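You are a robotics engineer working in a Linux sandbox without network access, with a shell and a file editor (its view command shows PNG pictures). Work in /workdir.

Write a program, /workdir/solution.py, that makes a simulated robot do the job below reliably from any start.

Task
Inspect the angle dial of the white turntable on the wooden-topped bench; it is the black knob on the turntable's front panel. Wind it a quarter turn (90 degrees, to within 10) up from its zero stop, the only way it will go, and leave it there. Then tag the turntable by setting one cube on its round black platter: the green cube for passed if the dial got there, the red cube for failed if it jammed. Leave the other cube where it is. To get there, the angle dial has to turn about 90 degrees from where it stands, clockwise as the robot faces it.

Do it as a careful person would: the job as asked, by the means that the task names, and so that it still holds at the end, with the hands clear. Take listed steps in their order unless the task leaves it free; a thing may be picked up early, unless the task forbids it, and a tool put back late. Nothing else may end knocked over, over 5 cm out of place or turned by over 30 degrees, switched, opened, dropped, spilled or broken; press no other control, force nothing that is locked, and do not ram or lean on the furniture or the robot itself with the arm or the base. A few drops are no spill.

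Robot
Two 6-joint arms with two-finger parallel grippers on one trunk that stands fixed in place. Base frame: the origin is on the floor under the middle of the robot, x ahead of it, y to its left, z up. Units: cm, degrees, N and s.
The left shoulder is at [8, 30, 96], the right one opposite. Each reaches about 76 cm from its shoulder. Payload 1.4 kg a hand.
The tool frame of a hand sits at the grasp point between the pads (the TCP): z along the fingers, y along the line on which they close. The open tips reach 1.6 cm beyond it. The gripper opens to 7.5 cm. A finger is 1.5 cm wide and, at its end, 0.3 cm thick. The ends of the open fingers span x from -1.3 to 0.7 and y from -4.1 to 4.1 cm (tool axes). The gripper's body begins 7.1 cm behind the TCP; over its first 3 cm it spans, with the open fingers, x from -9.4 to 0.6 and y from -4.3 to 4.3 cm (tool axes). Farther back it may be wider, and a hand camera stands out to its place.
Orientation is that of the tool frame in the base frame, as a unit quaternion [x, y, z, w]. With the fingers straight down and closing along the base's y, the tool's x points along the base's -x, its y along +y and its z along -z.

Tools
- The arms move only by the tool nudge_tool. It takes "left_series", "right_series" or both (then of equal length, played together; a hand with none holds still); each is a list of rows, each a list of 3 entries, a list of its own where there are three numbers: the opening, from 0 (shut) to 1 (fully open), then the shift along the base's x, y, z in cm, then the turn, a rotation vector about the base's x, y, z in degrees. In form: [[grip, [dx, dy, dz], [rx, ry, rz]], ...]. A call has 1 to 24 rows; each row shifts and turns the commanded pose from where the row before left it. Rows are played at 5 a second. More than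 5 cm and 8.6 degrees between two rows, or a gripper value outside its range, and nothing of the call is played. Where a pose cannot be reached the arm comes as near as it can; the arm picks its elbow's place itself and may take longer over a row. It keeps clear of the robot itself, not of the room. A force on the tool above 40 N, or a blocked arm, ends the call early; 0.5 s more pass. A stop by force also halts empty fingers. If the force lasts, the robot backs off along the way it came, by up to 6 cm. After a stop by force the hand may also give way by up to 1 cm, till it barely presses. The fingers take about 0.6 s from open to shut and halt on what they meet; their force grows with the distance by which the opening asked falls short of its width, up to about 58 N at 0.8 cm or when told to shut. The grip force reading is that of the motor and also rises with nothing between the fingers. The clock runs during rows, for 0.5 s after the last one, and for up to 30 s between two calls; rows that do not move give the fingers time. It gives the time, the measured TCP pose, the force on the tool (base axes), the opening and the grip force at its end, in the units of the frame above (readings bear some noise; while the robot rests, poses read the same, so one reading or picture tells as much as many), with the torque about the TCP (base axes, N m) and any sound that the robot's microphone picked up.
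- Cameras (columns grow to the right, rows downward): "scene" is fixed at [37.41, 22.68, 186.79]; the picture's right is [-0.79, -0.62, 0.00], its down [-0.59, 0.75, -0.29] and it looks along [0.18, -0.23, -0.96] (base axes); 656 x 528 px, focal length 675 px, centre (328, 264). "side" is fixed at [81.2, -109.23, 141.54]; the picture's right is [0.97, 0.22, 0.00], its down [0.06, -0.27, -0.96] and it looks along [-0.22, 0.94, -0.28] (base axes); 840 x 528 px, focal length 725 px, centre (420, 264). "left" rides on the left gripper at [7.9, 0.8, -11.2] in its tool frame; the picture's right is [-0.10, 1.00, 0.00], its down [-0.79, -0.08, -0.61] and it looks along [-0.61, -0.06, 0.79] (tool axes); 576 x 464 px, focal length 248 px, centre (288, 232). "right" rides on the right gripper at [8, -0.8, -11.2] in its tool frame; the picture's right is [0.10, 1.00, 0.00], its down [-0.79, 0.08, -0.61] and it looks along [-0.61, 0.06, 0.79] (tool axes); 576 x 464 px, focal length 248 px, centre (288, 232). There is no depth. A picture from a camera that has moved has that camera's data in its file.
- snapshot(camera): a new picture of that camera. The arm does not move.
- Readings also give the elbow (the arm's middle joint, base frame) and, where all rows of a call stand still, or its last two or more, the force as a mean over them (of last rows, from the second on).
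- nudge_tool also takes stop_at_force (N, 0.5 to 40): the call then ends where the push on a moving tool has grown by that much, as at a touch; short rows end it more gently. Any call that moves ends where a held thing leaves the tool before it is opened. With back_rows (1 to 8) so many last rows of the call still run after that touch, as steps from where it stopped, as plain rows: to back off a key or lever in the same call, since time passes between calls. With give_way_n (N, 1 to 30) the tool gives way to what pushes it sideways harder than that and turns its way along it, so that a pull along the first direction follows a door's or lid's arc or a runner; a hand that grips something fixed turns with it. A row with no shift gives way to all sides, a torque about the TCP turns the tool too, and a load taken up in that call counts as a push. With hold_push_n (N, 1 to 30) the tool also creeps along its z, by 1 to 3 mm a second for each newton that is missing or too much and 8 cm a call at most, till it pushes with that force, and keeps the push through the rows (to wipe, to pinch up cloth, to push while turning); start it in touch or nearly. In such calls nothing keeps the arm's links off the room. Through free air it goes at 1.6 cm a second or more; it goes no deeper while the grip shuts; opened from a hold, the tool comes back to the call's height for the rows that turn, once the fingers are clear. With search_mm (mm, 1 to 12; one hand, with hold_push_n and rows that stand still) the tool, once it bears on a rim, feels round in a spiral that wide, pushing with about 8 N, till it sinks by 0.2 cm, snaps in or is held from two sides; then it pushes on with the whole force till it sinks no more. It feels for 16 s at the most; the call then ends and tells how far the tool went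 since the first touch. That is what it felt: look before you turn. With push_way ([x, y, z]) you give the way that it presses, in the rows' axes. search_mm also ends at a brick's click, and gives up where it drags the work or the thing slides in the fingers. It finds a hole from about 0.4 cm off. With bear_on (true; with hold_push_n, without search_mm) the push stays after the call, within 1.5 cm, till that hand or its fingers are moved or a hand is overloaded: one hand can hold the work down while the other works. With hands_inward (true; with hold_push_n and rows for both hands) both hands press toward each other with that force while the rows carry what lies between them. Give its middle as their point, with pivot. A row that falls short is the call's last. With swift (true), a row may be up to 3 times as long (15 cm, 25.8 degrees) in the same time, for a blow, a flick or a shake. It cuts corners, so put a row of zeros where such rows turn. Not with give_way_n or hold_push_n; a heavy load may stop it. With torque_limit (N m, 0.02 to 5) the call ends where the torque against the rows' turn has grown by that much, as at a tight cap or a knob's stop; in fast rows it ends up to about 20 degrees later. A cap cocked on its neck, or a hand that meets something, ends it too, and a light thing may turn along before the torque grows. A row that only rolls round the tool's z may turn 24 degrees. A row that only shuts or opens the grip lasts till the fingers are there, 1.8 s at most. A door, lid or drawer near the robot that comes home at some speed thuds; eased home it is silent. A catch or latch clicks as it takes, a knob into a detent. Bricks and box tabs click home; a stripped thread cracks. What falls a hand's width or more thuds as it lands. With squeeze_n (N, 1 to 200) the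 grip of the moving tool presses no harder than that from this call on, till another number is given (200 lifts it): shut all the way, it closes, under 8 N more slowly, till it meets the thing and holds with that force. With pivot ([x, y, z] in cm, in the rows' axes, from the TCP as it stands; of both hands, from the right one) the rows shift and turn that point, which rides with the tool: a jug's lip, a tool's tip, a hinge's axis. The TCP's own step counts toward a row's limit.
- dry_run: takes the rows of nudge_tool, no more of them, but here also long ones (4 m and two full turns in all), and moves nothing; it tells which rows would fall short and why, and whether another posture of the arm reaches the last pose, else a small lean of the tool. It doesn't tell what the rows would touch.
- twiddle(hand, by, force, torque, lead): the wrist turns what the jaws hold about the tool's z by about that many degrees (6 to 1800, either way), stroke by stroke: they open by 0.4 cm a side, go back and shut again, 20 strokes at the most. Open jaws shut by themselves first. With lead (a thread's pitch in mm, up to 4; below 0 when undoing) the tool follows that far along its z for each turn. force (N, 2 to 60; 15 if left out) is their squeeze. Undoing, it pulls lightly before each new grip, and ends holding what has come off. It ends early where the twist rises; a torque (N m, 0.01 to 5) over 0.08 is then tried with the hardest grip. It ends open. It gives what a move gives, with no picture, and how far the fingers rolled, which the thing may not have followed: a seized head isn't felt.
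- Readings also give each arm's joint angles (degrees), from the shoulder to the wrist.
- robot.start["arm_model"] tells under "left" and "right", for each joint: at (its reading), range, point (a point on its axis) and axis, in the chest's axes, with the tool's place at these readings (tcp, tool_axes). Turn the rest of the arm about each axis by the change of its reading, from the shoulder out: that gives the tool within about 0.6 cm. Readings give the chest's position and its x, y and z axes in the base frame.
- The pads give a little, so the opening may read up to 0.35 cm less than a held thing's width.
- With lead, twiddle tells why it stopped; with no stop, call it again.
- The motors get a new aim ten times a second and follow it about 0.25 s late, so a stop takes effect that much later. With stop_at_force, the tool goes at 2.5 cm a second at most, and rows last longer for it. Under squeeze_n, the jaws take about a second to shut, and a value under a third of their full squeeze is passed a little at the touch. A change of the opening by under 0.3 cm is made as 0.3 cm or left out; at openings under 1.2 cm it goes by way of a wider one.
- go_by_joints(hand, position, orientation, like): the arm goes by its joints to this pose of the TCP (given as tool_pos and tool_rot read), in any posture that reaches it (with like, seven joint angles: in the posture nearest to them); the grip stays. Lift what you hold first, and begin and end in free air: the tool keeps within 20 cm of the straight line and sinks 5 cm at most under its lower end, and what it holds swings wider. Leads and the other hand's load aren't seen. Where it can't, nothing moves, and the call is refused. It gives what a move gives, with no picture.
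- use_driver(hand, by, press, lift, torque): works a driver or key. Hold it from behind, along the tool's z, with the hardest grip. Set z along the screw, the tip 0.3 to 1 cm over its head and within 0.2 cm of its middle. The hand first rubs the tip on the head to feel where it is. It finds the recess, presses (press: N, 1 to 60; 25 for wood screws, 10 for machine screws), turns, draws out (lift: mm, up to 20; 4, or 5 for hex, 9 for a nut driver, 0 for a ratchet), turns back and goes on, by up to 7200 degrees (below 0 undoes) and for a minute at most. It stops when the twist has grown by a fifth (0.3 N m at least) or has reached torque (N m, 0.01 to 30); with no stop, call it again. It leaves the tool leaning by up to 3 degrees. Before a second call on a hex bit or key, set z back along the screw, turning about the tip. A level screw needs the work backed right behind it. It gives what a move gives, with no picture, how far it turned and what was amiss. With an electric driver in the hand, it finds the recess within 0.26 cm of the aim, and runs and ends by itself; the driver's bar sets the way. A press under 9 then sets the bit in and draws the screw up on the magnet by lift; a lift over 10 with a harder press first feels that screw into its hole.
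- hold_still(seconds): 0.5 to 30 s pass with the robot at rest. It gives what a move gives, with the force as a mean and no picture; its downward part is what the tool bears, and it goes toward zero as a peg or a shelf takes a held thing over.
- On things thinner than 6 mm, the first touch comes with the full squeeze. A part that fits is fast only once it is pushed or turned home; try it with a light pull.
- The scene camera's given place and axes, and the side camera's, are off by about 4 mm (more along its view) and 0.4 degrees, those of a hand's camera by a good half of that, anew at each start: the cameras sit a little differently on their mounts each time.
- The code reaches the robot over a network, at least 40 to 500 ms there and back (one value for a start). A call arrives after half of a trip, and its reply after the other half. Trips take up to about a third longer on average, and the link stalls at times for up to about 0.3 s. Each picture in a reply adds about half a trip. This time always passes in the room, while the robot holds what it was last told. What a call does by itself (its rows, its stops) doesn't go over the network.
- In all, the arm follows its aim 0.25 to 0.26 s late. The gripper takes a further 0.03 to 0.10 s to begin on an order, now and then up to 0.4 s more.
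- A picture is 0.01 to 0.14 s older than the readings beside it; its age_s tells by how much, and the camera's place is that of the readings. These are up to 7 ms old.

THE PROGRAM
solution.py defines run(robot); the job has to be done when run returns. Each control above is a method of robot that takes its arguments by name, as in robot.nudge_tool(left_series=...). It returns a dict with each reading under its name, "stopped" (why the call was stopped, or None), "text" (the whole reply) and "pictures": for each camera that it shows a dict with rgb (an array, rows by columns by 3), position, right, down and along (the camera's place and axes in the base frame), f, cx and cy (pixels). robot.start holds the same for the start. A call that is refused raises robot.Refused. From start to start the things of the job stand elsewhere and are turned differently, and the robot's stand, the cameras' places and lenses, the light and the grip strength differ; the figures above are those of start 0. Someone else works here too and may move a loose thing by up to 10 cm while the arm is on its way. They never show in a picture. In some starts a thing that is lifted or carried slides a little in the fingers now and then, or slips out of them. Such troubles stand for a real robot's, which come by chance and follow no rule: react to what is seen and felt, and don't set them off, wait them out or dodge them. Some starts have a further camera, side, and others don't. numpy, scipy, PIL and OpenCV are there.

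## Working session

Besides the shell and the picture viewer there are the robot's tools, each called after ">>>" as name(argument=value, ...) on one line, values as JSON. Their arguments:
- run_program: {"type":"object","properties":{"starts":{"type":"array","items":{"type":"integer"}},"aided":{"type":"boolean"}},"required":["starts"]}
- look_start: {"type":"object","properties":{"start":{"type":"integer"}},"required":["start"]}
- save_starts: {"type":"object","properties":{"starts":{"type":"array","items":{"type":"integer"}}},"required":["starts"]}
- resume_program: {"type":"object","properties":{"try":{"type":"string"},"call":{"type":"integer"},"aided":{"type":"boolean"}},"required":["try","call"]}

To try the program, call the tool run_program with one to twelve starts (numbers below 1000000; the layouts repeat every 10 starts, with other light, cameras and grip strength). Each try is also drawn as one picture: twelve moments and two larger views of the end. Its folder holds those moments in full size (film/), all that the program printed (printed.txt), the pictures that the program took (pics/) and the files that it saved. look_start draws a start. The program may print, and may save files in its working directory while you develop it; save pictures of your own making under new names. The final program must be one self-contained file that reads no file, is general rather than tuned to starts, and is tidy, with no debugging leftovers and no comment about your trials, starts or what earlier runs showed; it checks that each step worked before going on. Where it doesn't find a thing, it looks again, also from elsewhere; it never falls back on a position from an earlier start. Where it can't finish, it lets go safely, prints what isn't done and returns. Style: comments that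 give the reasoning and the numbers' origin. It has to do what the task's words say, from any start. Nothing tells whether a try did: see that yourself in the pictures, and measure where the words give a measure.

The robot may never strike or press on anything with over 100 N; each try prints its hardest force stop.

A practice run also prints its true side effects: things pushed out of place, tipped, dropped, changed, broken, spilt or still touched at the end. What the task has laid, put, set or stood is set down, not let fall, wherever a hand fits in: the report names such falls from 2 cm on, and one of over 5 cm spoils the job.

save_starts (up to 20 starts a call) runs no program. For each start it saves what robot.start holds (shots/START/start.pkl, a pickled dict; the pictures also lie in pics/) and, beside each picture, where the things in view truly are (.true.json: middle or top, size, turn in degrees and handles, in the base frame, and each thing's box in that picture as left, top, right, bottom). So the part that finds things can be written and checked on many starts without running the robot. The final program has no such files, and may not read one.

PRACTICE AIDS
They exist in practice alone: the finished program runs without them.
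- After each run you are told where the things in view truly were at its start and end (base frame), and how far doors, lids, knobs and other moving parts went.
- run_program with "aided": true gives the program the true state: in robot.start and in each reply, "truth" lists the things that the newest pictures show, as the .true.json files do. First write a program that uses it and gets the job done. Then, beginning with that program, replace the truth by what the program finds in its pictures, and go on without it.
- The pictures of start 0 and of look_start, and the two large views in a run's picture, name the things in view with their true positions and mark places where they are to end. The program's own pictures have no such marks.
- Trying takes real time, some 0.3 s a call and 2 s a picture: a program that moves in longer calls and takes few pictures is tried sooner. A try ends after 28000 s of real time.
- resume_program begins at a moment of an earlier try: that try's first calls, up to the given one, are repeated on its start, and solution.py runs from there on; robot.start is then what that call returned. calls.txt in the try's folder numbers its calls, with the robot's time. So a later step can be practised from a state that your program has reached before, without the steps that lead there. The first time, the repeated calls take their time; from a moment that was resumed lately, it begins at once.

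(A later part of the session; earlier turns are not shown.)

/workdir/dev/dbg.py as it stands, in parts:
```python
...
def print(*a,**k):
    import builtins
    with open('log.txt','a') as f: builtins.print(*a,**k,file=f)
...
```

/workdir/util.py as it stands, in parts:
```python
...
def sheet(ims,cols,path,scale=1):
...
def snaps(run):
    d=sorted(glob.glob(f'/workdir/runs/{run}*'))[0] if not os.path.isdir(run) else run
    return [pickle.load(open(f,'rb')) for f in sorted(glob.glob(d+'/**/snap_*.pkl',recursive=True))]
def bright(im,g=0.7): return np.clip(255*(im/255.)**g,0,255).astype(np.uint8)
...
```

>>> run_program(starts=[0,1,3,4,5,8], aided=true)

```text
start 0: the program ran to its end; ended at 38 s after 29 calls; force stops 0; side effects: none; picture: runs/011_start0/film.png
truly, at the start (base frame, cm): angle dial middle [60.0, 13.8, 93.1], turned to -0.0 degrees (shut 0.0, open 120.0); cube middle [62.0, -11.1, 92.5], turned 20.0 degrees; turntable top top [74.8, 6.0, 98.3], turned -180.0 degrees; cube middle [58.8, -26.0, 92.5], turned -180.0 degrees; battery pack middle [59.6, -36.0, 94.0], turned -87.0 degrees; turntable start button middle [61.3, -2.7, 93.8], slid to -0.0 (shut 0.0, open 0.2); battery charger middle [77.8, -30.0, 92.1], turned -90.0 degrees; kitchen scale middle [72.8, -57.0, 90.9], turned -88.0 degrees; turntable platter middle [74.8, 6.0, 97.8], turned to 0.0 degrees (shut 0.0, open 360.0)
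truly, at the end (base frame, cm): angle dial middle [60.0, 13.8, 93.1], turned to -0.0 degrees (shut 0.0, open 120.0); cube middle [69.4, 3.9, 100.8], turned 28.0 degrees; turntable top top [74.8, 6.0, 98.3], turned 180.0 degrees; cube middle [58.8, -26.0, 92.5], turned -180.0 degrees; battery pack middle [59.6, -36.0, 94.0], turned -87.0 degrees
truly, parts that move: angle dial turns from 0 (shut) to 120 (open) degrees: -0 at the start, -0 to -0 on the way, -0 at the end; turntable start button slides from 0 (shut) to 2 (open) mm: -0 at the start, -0 to -0 on the way, -0 at the end; turntable platter turns from 0 (shut) to 360 (open) degrees: 0 at the start, 0 to 0 on the way, -0 at the end; left instrument bench drawer slides from 0 (shut) to 415 (open) mm: 0 at the start, 0 to 0 on the way, 0 at the end; zero button slides from 0 (shut) to 2 (open) mm: -0 at the start, -0 to -0 on the way, -0 at the end; force probe slides from 0 (shut) to 100 (open) mm: -0 at the start, -0 to -0 on the way, -0 at the end; press lever turns from 0 (shut) to 90 (open) degrees: -0 at the start, -0 to -0 on the way, -0 at the end; force gauge switch turns from -18 (shut) to 18 (open) degrees: -18 at the start, -18 to -18 on the way, -18 at the end

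start 1: the program ran to its end; ended at 47 s after 34 calls; force stops 0; side effects: none; picture: runs/011_start1/film.png
truly, at the start (base frame, cm): angle dial middle [48.6, -36.2, 93.1], turned to -0.0 degrees (shut 0.0, open 120.0); cube middle [32.1, -62.2, 92.5], turned 111.0 degrees; turntable top top [53.6, -52.2, 98.3], turned 135.0 degrees; cube middle [19.7, -68.0, 92.5], turned 135.0 degrees; turntable start button middle [37.9, -48.8, 93.8], slid to -0.0 (shut 0.0, open 0.2); battery pack middle [13.2, -75.6, 94.0], turned -132.0 degrees; battery charger middle [30.3, -79.8, 92.1], turned -135.0 degrees; turntable platter middle [53.6, -52.2, 97.8], turned to 0.0 degrees (shut 0.0, open 360.0); left instrument bench drawer middle [47.6, -57.6, 77.7], slid to 0.0 (shut 0.0, open 41.5); kitchen scale middle [7.6, -95.3, 90.9], turned -133.0 degrees; battery charger cord middle [40.8, -89.9, 90.9]
truly, at the end (base frame, cm): angle dial middle [48.6, -36.2, 93.1], turned to -0.0 degrees (shut 0.0, open 120.0); cube middle [53.7, -52.7, 100.8], turned 154.0 degrees; turntable top top [53.6, -52.2, 98.3], turned 135.0 degrees; turntable start button middle [37.9, -48.8, 93.8], slid to -0.0 (shut 0.0, open 0.2); turntable platter middle [53.6, -52.2, 97.8], turned to -0.0 degrees (shut 0.0, open 360.0); cube middle [19.7, -68.0, 92.5], turned 135.0 degrees; left instrument bench drawer middle [47.6, -57.6, 77.7], slid to 0.0 (shut 0.0, open 41.5)
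truly, parts that move: angle dial turns from 0 (shut) to 120 (open) degrees: -0 at the start, -0 to -0 on the way, -0 at the end; turntable start button slides from 0 (shut) to 2 (open) mm: -0 at the start, -0 to -0 on the way, -0 at the end; turntable platter turns from 0 (shut) to 360 (open) degrees: 0 at the start, 0 to 0 on the way, -0 at the end; left instrument bench drawer slides from 0 (shut) to 415 (open) mm: 0 at the start, 0 to 0 on the way, 0 at the end; zero button slides from 0 (shut) to 2 (open) mm: -0 at the start, -0 to -0 on the way, -0 at the end; force probe slides from 0 (shut) to 100 (open) mm: -0 at the start, -0 to -0 on the way, -0 at the end; press lever turns from 0 (shut) to 90 (open) degrees: -0 at the start, -0 to -0 on the way, -0 at the end; force gauge switch turns from -18 (shut) to 18 (open) degrees: -18 at the start, -18 to -18 on the way, -18 at the end

start 3: the program ran to its end; ended at 38 s after 29 calls; force stops 0; side effects: none; picture: runs/011_start3/film.png
truly, at the start (base frame, cm): angle dial middle [60.0, 13.8, 93.1], turned to -0.0 degrees (shut 0.0, open 120.0); cube middle [62.3, -16.3, 92.5], turned 100.0 degrees; turntable top top [74.8, 6.0, 98.3], turned -180.0 degrees; cube middle [58.8, -26.0, 92.5], turned -180.0 degrees; battery pack middle [59.6, -36.0, 94.0], turned -87.0 degrees; turntable start button middle [61.3, -2.7, 93.8], slid to -0.0 (shut 0.0, open 0.2); battery charger middle [77.8, -30.0, 92.1], turned -90.0 degrees; kitchen scale middle [72.8, -57.0, 90.9], turned -88.0 degrees; turntable platter middle [74.8, 6.0, 97.8], turned to 0.0 degrees (shut 0.0, open 360.0)
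truly, at the end (base frame, cm): angle dial middle [60.0, 13.8, 93.1], turned to -0.0 degrees (shut 0.0, open 120.0); cube middle [71.3, 4.0, 100.8], turned 107.0 degrees; turntable top top [74.8, 6.0, 98.3], turned 180.0 degrees; cube middle [58.8, -26.0, 92.5], turned -180.0 degrees; battery pack middle [59.6, -36.0, 94.0], turned -87.0 degrees
truly, parts that move: angle dial turns from 0 (shut) to 120 (open) degrees: -0 at the start, -0 to -0 on the way, -0 at the end; turntable start button slides from 0 (shut) to 2 (open) mm: -0 at the start, -0 to -0 on the way, -0 at the end; turntable platter turns from 0 (shut) to 360 (open) degrees: 0 at the start, 0 to 0 on the way, -0 at the end; left instrument bench drawer slides from 0 (shut) to 415 (open) mm: 0 at the start, 0 to 0 on the way, 0 at the end; zero button slides from 0 (shut) to 2 (open) mm: -0 at the start, -0 to -0 on the way, -0 at the end; force probe slides from 0 (shut) to 100 (open) mm: -0 at the start, -0 to -0 on the way, -0 at the end; press lever turns from 0 (shut) to 90 (open) degrees: -0 at the start, -0 to -0 on the way, -0 at the end; force gauge switch turns from -18 (shut) to 18 (open) degrees: -18 at the start, -18 to -18 on the way, -18 at the end

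start 4: the program ran to its end; ended at 45 s after 30 calls; force stops 0; side effects: none; picture: runs/011_start4/film.png
truly, at the start (base frame, cm): angle dial middle [50.0, 8.8, 93.1], turned to -0.0 degrees (shut 0.0, open 120.0); cube middle [56.4, -20.2, 92.5], turned 128.0 degrees; turntable top top [64.8, 1.0, 98.3], turned -180.0 degrees; cube middle [52.0, -27.7, 92.5], turned -180.0 degrees; battery pack middle [52.8, -37.7, 94.0], turned -87.0 degrees; turntable start button middle [51.3, -7.7, 93.8], slid to -0.0 (shut 0.0, open 0.2); battery charger middle [67.8, -35.0, 92.1], turned -90.0 degrees; force probe middle [69.2, 35.0, 113.0], slid to -0.0 (shut 0.0, open 10.0); force gauge switch middle [62.8, 37.2, 119.6], turned to -18.0 degrees (shut -18.0, open 18.0); zero button middle [63.8, 32.9, 119.9], slid to -0.0 (shut 0.0, open 0.2); turntable platter middle [64.8, 1.0, 97.8], turned to 0.0 degrees (shut 0.0, open 360.0); left instrument bench drawer middle [64.4, -7.1, 77.7], slid to 0.0 (shut 0.0, open 41.5)
truly, at the end (base frame, cm): angle dial middle [50.0, 8.8, 93.1], turned to -0.0 degrees (shut 0.0, open 120.0); cube middle [65.3, 0.5, 100.8], turned 117.0 degrees; turntable top top [64.8, 1.0, 98.3], turned 180.0 degrees; cube middle [52.0, -27.7, 92.5], turned -180.0 degrees; battery pack middle [52.8, -37.7, 94.0], turned -87.0 degrees; turntable start button middle [51.3, -7.7, 93.8], slid to -0.0 (shut 0.0, open 0.2); force gauge switch middle [62.8, 37.2, 119.6], turned to -18.0 degrees (shut -18.0, open 18.0); battery charger middle [67.8, -35.0, 92.1], turned -90.0 degrees; zero button middle [63.8, 32.9, 119.9], slid to -0.0 (shut 0.0, open 0.2)
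truly, parts that move: angle dial turns from 0 (shut) to 120 (open) degrees: -0 at the start, -0 to -0 on the way, -0 at the end; turntable start button slides from 0 (shut) to 2 (open) mm: -0 at the start, -0 to -0 on the way, -0 at the end; force probe slides from 0 (shut) to 100 (open) mm: -0 at the start, -0 to -0 on the way, -0 at the end; force gauge switch turns from -18 (shut) to 18 (open) degrees: -18 at the start, -18 to -18 on the way, -18 at the end; zero button slides from 0 (shut) to 2 (open) mm: -0 at the start, -0 to -0 on the way, -0 at the end; turntable platter turns from 0 (shut) to 360 (open) degrees: 0 at the start, 0 to 0 on the way, -0 at the end; left instrument bench drawer slides from 0 (shut) to 415 (open) mm: 0 at the start, 0 to 0 on the way, 0 at the end; press lever turns from 0 (shut) to 90 (open) degrees: -0 at the start, -0 to -0 on the way, -0 at the end

start 5: the program ran to its end; ended at 48 s after 30 calls; force stops 0; side effects: none; picture: runs/011_start5/film.png
truly, at the start (base frame, cm): angle dial middle [48.6, -29.1, 93.1], turned to -0.0 degrees (shut 0.0, open 120.0); cube middle [34.2, -54.0, 92.5], turned -82.0 degrees; turntable top top [53.6, -45.1, 98.3], turned 135.0 degrees; turntable start button middle [37.9, -41.7, 93.8], slid to -0.0 (shut 0.0, open 0.2); left instrument bench drawer middle [47.6, -50.6, 77.7], slid to 0.0 (shut 0.0, open 41.5); cube middle [19.4, -56.2, 92.5], turned 135.0 degrees; turntable platter middle [53.6, -45.1, 97.8], turned to 0.0 degrees (shut 0.0, open 360.0); battery pack middle [12.9, -63.9, 94.0], turned -132.0 degrees; battery charger middle [30.3, -72.7, 92.1], turned -135.0 degrees
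truly, at the end (base frame, cm): angle dial middle [48.6, -29.1, 93.1], turned to -0.0 degrees (shut 0.0, open 120.0); cube middle [53.7, -45.5, 100.8], turned -107.0 degrees; turntable top top [53.6, -45.1, 98.3], turned 135.0 degrees; turntable start button middle [37.9, -41.7, 93.8], slid to -0.0 (shut 0.0, open 0.2); cube middle [19.4, -56.2, 92.5], turned 135.0 degrees; turntable platter middle [53.6, -45.1, 97.8], turned to -0.0 degrees (shut 0.0, open 360.0); battery pack middle [12.9, -63.9, 94.0], turned -132.0 degrees; left instrument bench drawer middle [47.6, -50.6, 77.7], slid to 0.0 (shut 0.0, open 41.5); battery charger middle [30.3, -72.7, 92.1], turned -135.0 degrees
truly, parts that move: angle dial turns from 0 (shut) to 120 (open) degrees: -0 at the start, -0 to -0 on the way, -0 at the end; turntable start button slides from 0 (shut) to 2 (open) mm: -0 at the start, -0 to -0 on the way, -0 at the end; left instrument bench drawer slides from 0 (shut) to 415 (open) mm: 0 at the start, 0 to 0 on the way, 0 at the end; turntable platter turns from 0 (shut) to 360 (open) degrees: 0 at the start, 0 to 0 on the way, -0 at the end; zero button slides from 0 (shut) to 2 (open) mm: -0 at the start, -0 to -0 on the way, -0 at the end; force probe slides from 0 (shut) to 100 (open) mm: -0 at the start, -0 to -0 on the way, -0 at the end; press lever turns from 0 (shut) to 90 (open) degrees: -0 at the start, -0 to -0 on the way, -0 at the end; force gauge switch turns from -18 (shut) to 18 (open) degrees: -18 at the start, -18 to -18 on the way, -18 at the end

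start 8: the program crashed; ended at 31 s after 18 calls; force stops 0; side effects: cube green tipped; cube green is still touched; picture: runs/011_start8/film.png
truly, at the start (base frame, cm): angle dial middle [60.0, 13.8, 93.1], turned to -0.0 degrees (shut 0.0, open 120.0); cube middle [62.2, -16.0, 92.5], turned 160.0 degrees; turntable top top [74.8, 6.0, 98.3], turned -180.0 degrees; cube middle [59.7, -26.0, 92.5], turned -180.0 degrees; battery pack middle [60.5, -36.0, 94.0], turned -87.0 degrees; turntable start button middle [61.3, -2.7, 93.8], slid to -0.0 (shut 0.0, open 0.2); battery charger middle [77.8, -30.0, 92.1], turned -90.0 degrees; kitchen scale middle [72.8, -57.0, 90.9], turned -88.0 degrees; turntable platter middle [74.8, 6.0, 97.8], turned to 0.0 degrees (shut 0.0, open 360.0)
truly, at the end (base frame, cm): angle dial middle [60.0, 13.8, 93.1], turned to -0.0 degrees (shut 0.0, open 120.0); cube middle [65.8, -3.9, 101.0], turned 149.0 degrees; turntable top top [74.8, 6.0, 98.3], turned -180.0 degrees; turntable start button middle [61.3, -2.7, 93.8], slid to -0.0 (shut 0.0, open 0.2); turntable platter middle [74.8, 6.0, 97.8], turned to 0.0 degrees (shut 0.0, open 360.0); cube middle [59.7, -26.0, 92.5], turned -180.0 degrees; left instrument bench drawer middle [74.4, -2.1, 77.7], slid to 0.0 (shut 0.0, open 41.5); battery charger middle [77.8, -30.0, 92.1], turned -90.0 degrees; turntable cord middle [94.3, -9.5, 90.9]; battery pack middle [60.5, -36.0, 94.0], turned -87.0 degrees; turntable plug middle [100.6, -17.5, 97.6], turned -90.0 degrees; battery charger cord middle [92.4, -29.7, 90.9]; battery charger plug middle [100.6, -30.5, 97.6], turned -90.0 degrees
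truly, parts that move: angle dial turns from 0 (shut) to 120 (open) degrees: -0 at the start, -0 to -0 on the way, -0 at the end; turntable start button slides from 0 (shut) to 2 (open) mm: -0 at the start, -0 to -0 on the way, -0 at the end; turntable platter turns from 0 (shut) to 360 (open) degrees: 0 at the start, 0 to 0 on the way, 0 at the end; left instrument bench drawer slides from 0 (shut) to 415 (open) mm: 0 at the start, 0 to 0 on the way, 0 at the end
Traceback (most recent call last):
  File "solution.py", line 1204, in run
    job.tag('green')
    ~~~~~~~^^^^^^^^^
  File "solution.py", line 1159, in tag
    self.set_down(plan, colour)
    ~~~~~~~~~~~~~^^^^^^^^^^^^^^
  File "solution.py", line 1130, in set_down
    self.must(arm.move(touch.shifted(2.5 * UP)))
    ~~~~~~~~~^^^^^^^^^^^^^^^^^^^^^^^^^^^^^^^^^^^
  File "solution.py", line 965, in must
    raise Trouble(f"the arm met something: {stopped}")
<run_path>.Trouble: the arm met something: stopped in row 9 (left hand): the arm was blocked; the commanded pose is now the measured one
```

```bash
cd /workdir && for s in 8 0; do cat runs/011_start$s/log.txt | sed 's/  */ /g' | cut -c1-220; echo; done; grep -h -A3 "down\|eased" runs/011_start1/log.txt | sed 's/  */ /g; s/err.*lead/lead/' | cut -c1-200; python -c "
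from util import *
S=snaps('runs/011_start8'); print([s['cam'] for s in S])
ims=[bright(s['rgb'],0.7)[::(-1 if s['cam']!='scene' else 1),::(-1 if s['cam']!='scene' else 1)] for s in S[2:]]
sheet(ims,3,'v/a.png',0.75)
"
```

```text
cube at [-12.53 -21.94 2.5 ]
plan left cost 6.2 cube [-12.53 -21.94 2.5 ] yaw -20 pitch 16>16 w 7.5 place [-3.64 1.04 11.5 ] slack [31, 28, 37]
 12.3 l standoff p [ 54.26 -12.08 99.58] err [0. 0. 0. 0. 0. 0.] lead [ 0.07 -0.33 -0.29 -0.18 -0.09 0.42] F [-4.8 5. 0.3] w 7.5 0.0 ([62.2, -16.0, 92.5], 160.0, 0)
 share 0.90
 off [-0.1 -0.12 -0.76 2.29 0.16 -0.74]
 12.3 l aligned p [ 54.29 -11.77 100.17] err [ 0.03 0.31 0.59 -2.29 -0.16 0.74] lead [ 0.07 -0.33 -0.29 -0.18 -0.09 0.42] F [-4.8 5. 0.3] w 7.5 0.0 ([62.2, -16.0, 92.5], 160.0, 0)
 share 1.00
 off [ 0.03 0.13 -0.01 0.58 0.27 0.82]
 14.9 l aligned p [ 57.79 -14.2 96.37] err [-0. 0.29 0.56 -2.87 -0.41 -0.08] lead [ 0.36 0.02 -0.33 0.47 0.42 -0.16] F [-7.4 7.9 -0.9] w 7.5 0.0 ([62.2, -16.0, 92.5], 160.0, 0)
 share 0.97
 off [ 0. -0.05 -0.03 0.23 0.61 0.35]
 16.5 l aligned p [ 60.2 -14.36 95.21] err [-0.02 0.36 0.56 -3.1 -1.02 -0.45] lead [ 0.15 -0.1 -0.66 0.7 0.45 -0.15] F [-10.9 9.6 0.1] w 7.5 0.1 ([62.2, -16.0, 92.5], 160.0, 0)
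 share 0.60
 18.3 l cube not seen p [ 61.91 -15.5 93.49] err [-0.02 0.36 0.56 -3.1 -1.02 -0.45] lead [ 0.13 0.13 -0.73 0.72 0.67 -0.04] F [-6.7 5.5 0.6] w 7.5 0.1 ([62.2, -16.0, 92.5], 160.0, 0)
 20.4 l gripped p [ 61.93 -15.47 93.5 ] err [-0.02 0.36 0.56 -3.1 -1.02 -0.45] lead [ 0.11 0.1 -0.74 0.72 0.67 -0.04] F [-3.3 2.3 0.7] w 4.95 30.5 ([62.2, -16.1, 92.5], 159.0, 0)
 27.2 l carried p [ 65.72 -2.12 102.23] err [-0.02 0.36 0.56 -3.1 -1.02 -0.45] lead [ 5.09 9.71 1.74 5.34 -6.95 15.81] F [-22.2 -1.4 -3.7] w 4.98 30.7 ([65.1, -3.5, 101.4], 154.0, 16)
 share 0.62
 in hand [ 0.24 -0.15 -0.44 -1.18 3.68 -0.98]
 [stopped] stopped in row 9 (left hand): the arm was blocked; the commanded pose is now the measured one

cube at [-12.78 -17.02 2.5 ]
plan right cost 38.5 cube [-12.78 -17.02 2.5 ] yaw 20 pitch 12>12 w 6.4 place [-6.09 -3.03 11.5 ] slack [50, 31, 32]
 10.7 r standoff p [ 54.66 -14.71 99.42] err [0. 0. 0. 0. 0. 0.] lead [-0.03 0.36 -0.51 -0.19 0.5 0.38] F [-0.3 0.8 -0.8] w 7.5 0.2 ([62.0, -11.1, 92.5], 20.0, 0)
 share 1.00
 off [-1.47 0.03 -0.33 -0.27 -0.23 1.74]
 10.7 r aligned p [ 56.04 -14.56 99.76] err [ 1.38 0.15 0.34 0.27 0.23 -1.74] lead [-0.03 0.36 -0.51 -0.19 0.5 0.38] F [-0.3 0.8 -0.8] w 7.5 0.2 ([62.0, -11.1, 92.5], 20.0, 0)
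 share 0.99
 off [ 0.08 0.05 -0.09 0.22 -0.34 -0.14]
 13.1 r aligned p [ 58.24 -12.95 95.73] err [ 1.32 0.11 0.47 0.04 0.57 -1.61] lead [ 0.27 0.43 0.16 -0.09 -0.49 0.65] F [-4.4 -1.7 2.6] w 6.4 0.1 ([62.0, -11.1, 92.5], 20.0, 0)
 share 0.60
 14.7 r cube not seen p [ 60.47 -12.08 95. ] err [ 1.32 0.11 0.47 0.04 0.57 -1.61] lead [ 0.37 0.42 0.1 0.23 -0.83 0.19] F [-4.6 -2. 2.1] w 6.4 0.1 ([62.0, -11.1, 92.5], 20.0, 0)
 share 0.60
 16.4 r cube not seen p [ 62.6 -11.2 93.75] err [ 1.32 0.11 0.47 0.04 0.57 -1.61] lead [ 0.33 0.28 -0.04 0.24 -0.49 -0.26] F [-7.1 -2.3 0.8] w 6.4 0.0 ([62.0, -11.1, 92.5], 20.0, 0)
 18.1 r gripped p [ 62.75 -11.17 93.85] err [ 1.32 0.11 0.47 0.04 0.57 -1.61] lead [ 0.18 0.25 -0.14 0.18 -0.17 -0.27] F [-3.3 -1.9 0.7] w 4.96 26.8 ([61.9, -11.0, 92.5], 21.0, 0)
 22.7 r carried p [ 68.73 2.53 104.3 ] err [ 1.32 0.11 0.47 0.04 0.57 -1.61] lead [ 0.35 0.3 0.48 0.66 -1.01 0.01] F [-10.9 -5.9 -3.4] w 4.96 27.0 ([67.8, 2.9, 102.1], 27.0, 2)
 share 0.87
 in hand [ 0.53 0.1 0.23 -0.64 0.94 -0.27]
 26.1 r down 0.32 stalls 1 p [ 70.1 3.26 103.12] err [ 1.32 0.11 0.47 0.04 0.57 -1.61] lead [ 0.05 0.02 0.45 0.46 -0.66 0.06] F [3.3 1. 0.8] w 4.96 26.6 ([69.1, 3.8, 100.8], 27.0, 1)
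 26.9 r down 0.27 stalls 2 p [ 70.22 3.29 103.07] err [ 1.32 0.11 0.47 0.04 0.57 -1.61] lead [-0.07 -0.01 -0. 0.15 -0.07 0.06] F [5.8 2.7 0.9] w 4.96 26.7 ([69.3, 3.8, 100.8], 27.0, 0)
 27.7 r down 0.27 stalls 3 p [ 70.31 3.37 103.07] err [ 1.32 0.11 0.47 0.04 0.57 -1.61] lead [-0.16 -0.09 -0.5 -0.24 0.75 0.07] F [7.6 3.1 1.7] w 4.96 27.2 ([69.4, 3.9, 100.8], 27.0, 1)
 28.5 r eased p [ 70.3 3.36 103.11] err [ 1.32 0.11 0.47 0.04 0.57 -1.61] lead [-0.15 -0.08 0.26 -0.31 0.74 0.15] F [-2.3 -1.8 -1.5] w 4.96 26.7 ([69.4, 3.9, 100.8], 27.0, 1)
 29.7 r released p [ 70.13 3.33 102.85] err [ 1.32 0.11 0.47 0.04 0.57 -1.61] lead [ 0.02 -0.05 0.52 0.15 -0.07 0.06] F [-5.9 -2.4 -2.6] w 7.46 0.0 ([69.4, 3.9, 100.8], 28.0, 0)
cube at [-5.48 -2.09 10.8 ]

 35.0 r down 0.66 stalls 0 p [ 52.23 -52.3 103.01] lead [ 0.19 -0.17 0.27 -0.7 -1.17 0.16] F [ 3.4 -1.7 1.6] w 4.95 30.4 ([53.3, -52.5, 101.1], 154.0, 5)
 35.8 r down 0.53 stalls 1 p [ 52.34 -52.44 102.88] lead [ 0.08 -0.03 -0.1 -0.43 -0.44 0.18] F [ 5.6 -1.5 5.7] w 4.95 29.9 ([53.5, -52.6, 101.0], 154.0, 5)
 36.7 r down 0.47 stalls 2 p [ 52.5 -52.54 102.82] lead [-0.08 0.07 -0.54 -0.11 0.27 0.11] F [ 0.7 -0.5 2.5] w 4.95 30.2 ([53.7, -52.7, 101.0], 154.0, 4)
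 37.6 r down 0.44 stalls 3 p [ 52.65 -52.66 102.79] lead [-0.23 0.19 -1.01 0.27 1.03 0.2 ] F [ 5.7 -2.4 5. ] w 4.95 30.5 ([53.9, -52.8, 101.0], 154.0, 3)
 38.4 r eased p [ 52.63 -52.61 102.79] lead [-0.21 0.14 -0.21 0.23 0.88 0.2 ] F [-3.9 2.3 -2.3] w 4.95 30.1 ([53.8, -52.8, 101.0], 154.0, 3)
 39.8 r released p [ 52.45 -52.54 102.68] lead [-0.03 0.07 -0.1 -0.04 0.36 -0.01] F [-3.4 1.8 -1.5] w 7.47 0.2 ([53.7, -52.7, 100.8], 154.0, 0)
cube at [ 0.54 -0.35 10.8 ]
['scene', 'scene', 'scene', 'left', 'left', 'left', 'left', 'left']
```

View /workdir/v/a.png

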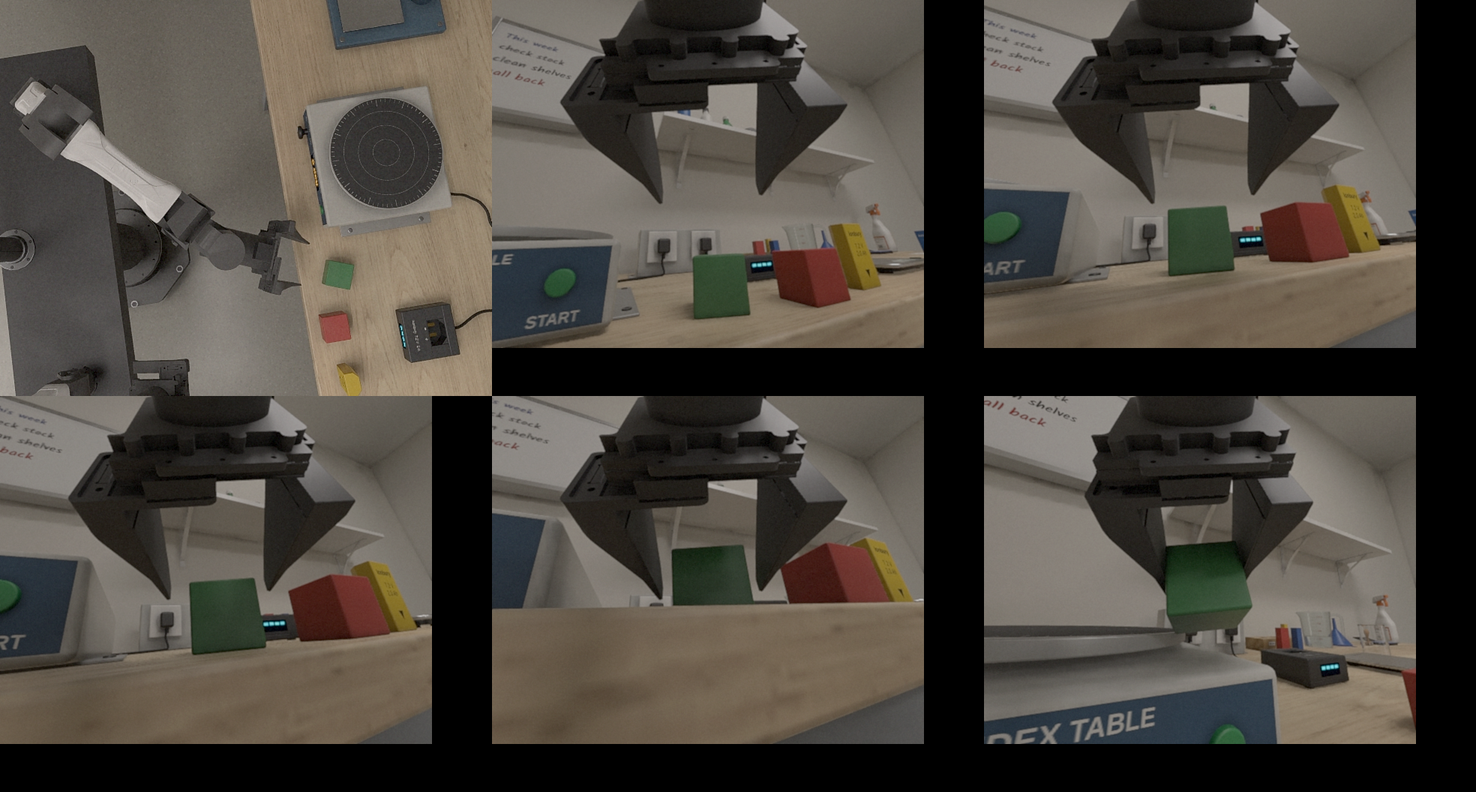

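```bash
cd /workdir && cat runs/011_start8/calls.txt | tail -8; ls runs/011_start8/film; for s in 1 3 4 5; do grep -h "gripped\|carried\|in hand\|stalls 3" runs/011_start$s/log.txt | sed 's/  */ /g' | cut -c1-200; done
```

```text
11 16.6 s snapshot
12 18.3 s nudge_tool
13 18.4 s snapshot
14 20.4 s nudge_tool
15 25.8 s nudge_tool
16 27.2 s nudge_tool
17 27.4 s snapshot
18 30.6 s nudge_tool
00_0s.png
01_5s.png
02_5s.png
03_5s.png
04_6s.png
05_12s.png
06_12s.png
07_12s.png
08_18s.png
09_26s.png
10_26s.png
11_31s.png
 24.9 r gripped p [ 30.85 -61.99 93.62] err [-0.11 0.07 -0.66 3.79 -0.31 -0.48] lead [ 0.19 -0.07 0.43 -0.44 -0.44 -0.11] F [ 0.5 -0.7 0.9] w 4.95 30.6 ([32.0, -62.3, 92.5], 111.0, 0)
 31.4 r carried p [ 50.94 -51.88 104.72] err [-0.11 0.07 -0.66 3.79 -0.31 -0.48] lead [ 0.38 -0.07 0.62 -0.49 -0.94 0.42] F [-5.6 2.6 -4.3] w 4.95 29.9 ([52.0, -52.2, 103.2], 153.0, 4)
 in hand [ 0.39 -0.1 0.17 0.1 0.28 -0.19]
 37.6 r down 0.44 stalls 3 p [ 52.65 -52.66 102.79] err [-0.11 0.07 -0.66 3.79 -0.31 -0.48] lead [-0.23 0.19 -1.01 0.27 1.03 0.2 ] F [ 5.7 -2.4 5. ] w 4.95 30.5 ([53.9, -52.8, 101.0], 154.0, 3)
 17.4 r gripped p [ 61.41 -16.21 93.11] err [ 0.64 -0.43 -2.02 -3.02 1.59 1.22] lead [ 0.21 -0.07 -0.07 -0.09 -0.14 -0.06] F [-2.4 -0.6 1.2] w 4.98 26.3 ([62.5, -16.1, 92.5], 89.0, 0)
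 22.8 r carried p [ 69.06 2.73 103.58] err [ 0.64 -0.43 -2.02 -3.02 1.59 1.22] lead [-0. 0.48 0.53 0.33 -0.73 0.52] F [-2.3 -1.2 -1.8] w 4.98 26.1 ([70.2, 2.9, 102.5], 107.0, 2)
 28.4 r down 0.39 stalls 3 p [ 70.1 4.11 101.85] err [ 0.64 -0.43 -2.02 -3.02 1.59 1.22] lead [-0.2 0.05 -1.5 -1.11 1.66 0.67] F [2.4 0.8 2.9] w 4.96 31.7 ([71.3, 4.1, 100.8], 107.0, 1)
 21.0 r gripped p [ 54.91 -20.77 92.39] err [-0.97 -0.01 -1.6 -0.01 1.76 1.09] lead [ 0.03 0.13 -0.46 -0.19 0.29 -0.19] F [-5.3 -0.3 -0.5] w 4.96 29.5 ([56.6, -20.5, 92.5], 127.0, 0)
 27.8 r carried p [ 61.99 -0.1 102.65] err [-0.97 -0.01 -1.6 -0.01 1.76 1.09] lead [ 0.05 0.21 0.69 0.85 -0.97 -0.24] F [8.7 4.7 3.1] w 4.96 29.8 ([64.0, -0.2, 102.1], 118.0, 6)
 in hand [ 0.06 -0.03 -0.05 -0.47 -0.84 -0.51]
 33.7 r down 0.59 stalls 3 p [ 63.06 0.56 101.58] err [-0.97 -0.01 -1.6 -0.01 1.76 1.09] lead [-0.08 0.1 -1.11 -0.22 0.97 0.18] F [5.3 3.4 5.6] w 4.96 29.6 ([65.1, 0.5, 101.2], 117.0, 9)
 23.7 r gripped p [ 34.45 -53.86 93.15] err [ 0.97 0.26 -0.15 0.01 -0.32 0.43] lead [-0.14 0.03 -0.27 0.1 0.53 -0.16] F [ 1. -0.4 0.9] w 4.95 30.3 ([34.1, -53.8, 92.5], -82.0, 0)
 29.3 r carried p [ 52.29 -44.39 103.97] err [ 0.97 0.26 -0.15 0.01 -0.32 0.43] lead [ 0.34 -0.01 0.33 -0.47 -0.71 -0.24] F [-6.3 1.1 -3.7] w 4.95 29.8 ([51.8, -44.9, 103.3], -107.0, 6)
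 in hand [ 0.13 0.02 -0.13 -0.31 0.45 -0.37]
 35.8 r down 0.11 stalls 3 p [ 54.01 -44.95 101.77] err [ 0.97 0.26 -0.15 0.01 -0.32 0.43] lead [ 0.33 0.12 -0.43 -0.2 -0.5 -0.03] F [ 2.8 -1.6 5.1] w 4.95 30.3 ([53.5, -45.4, 101.1], -107.0, 8)
```

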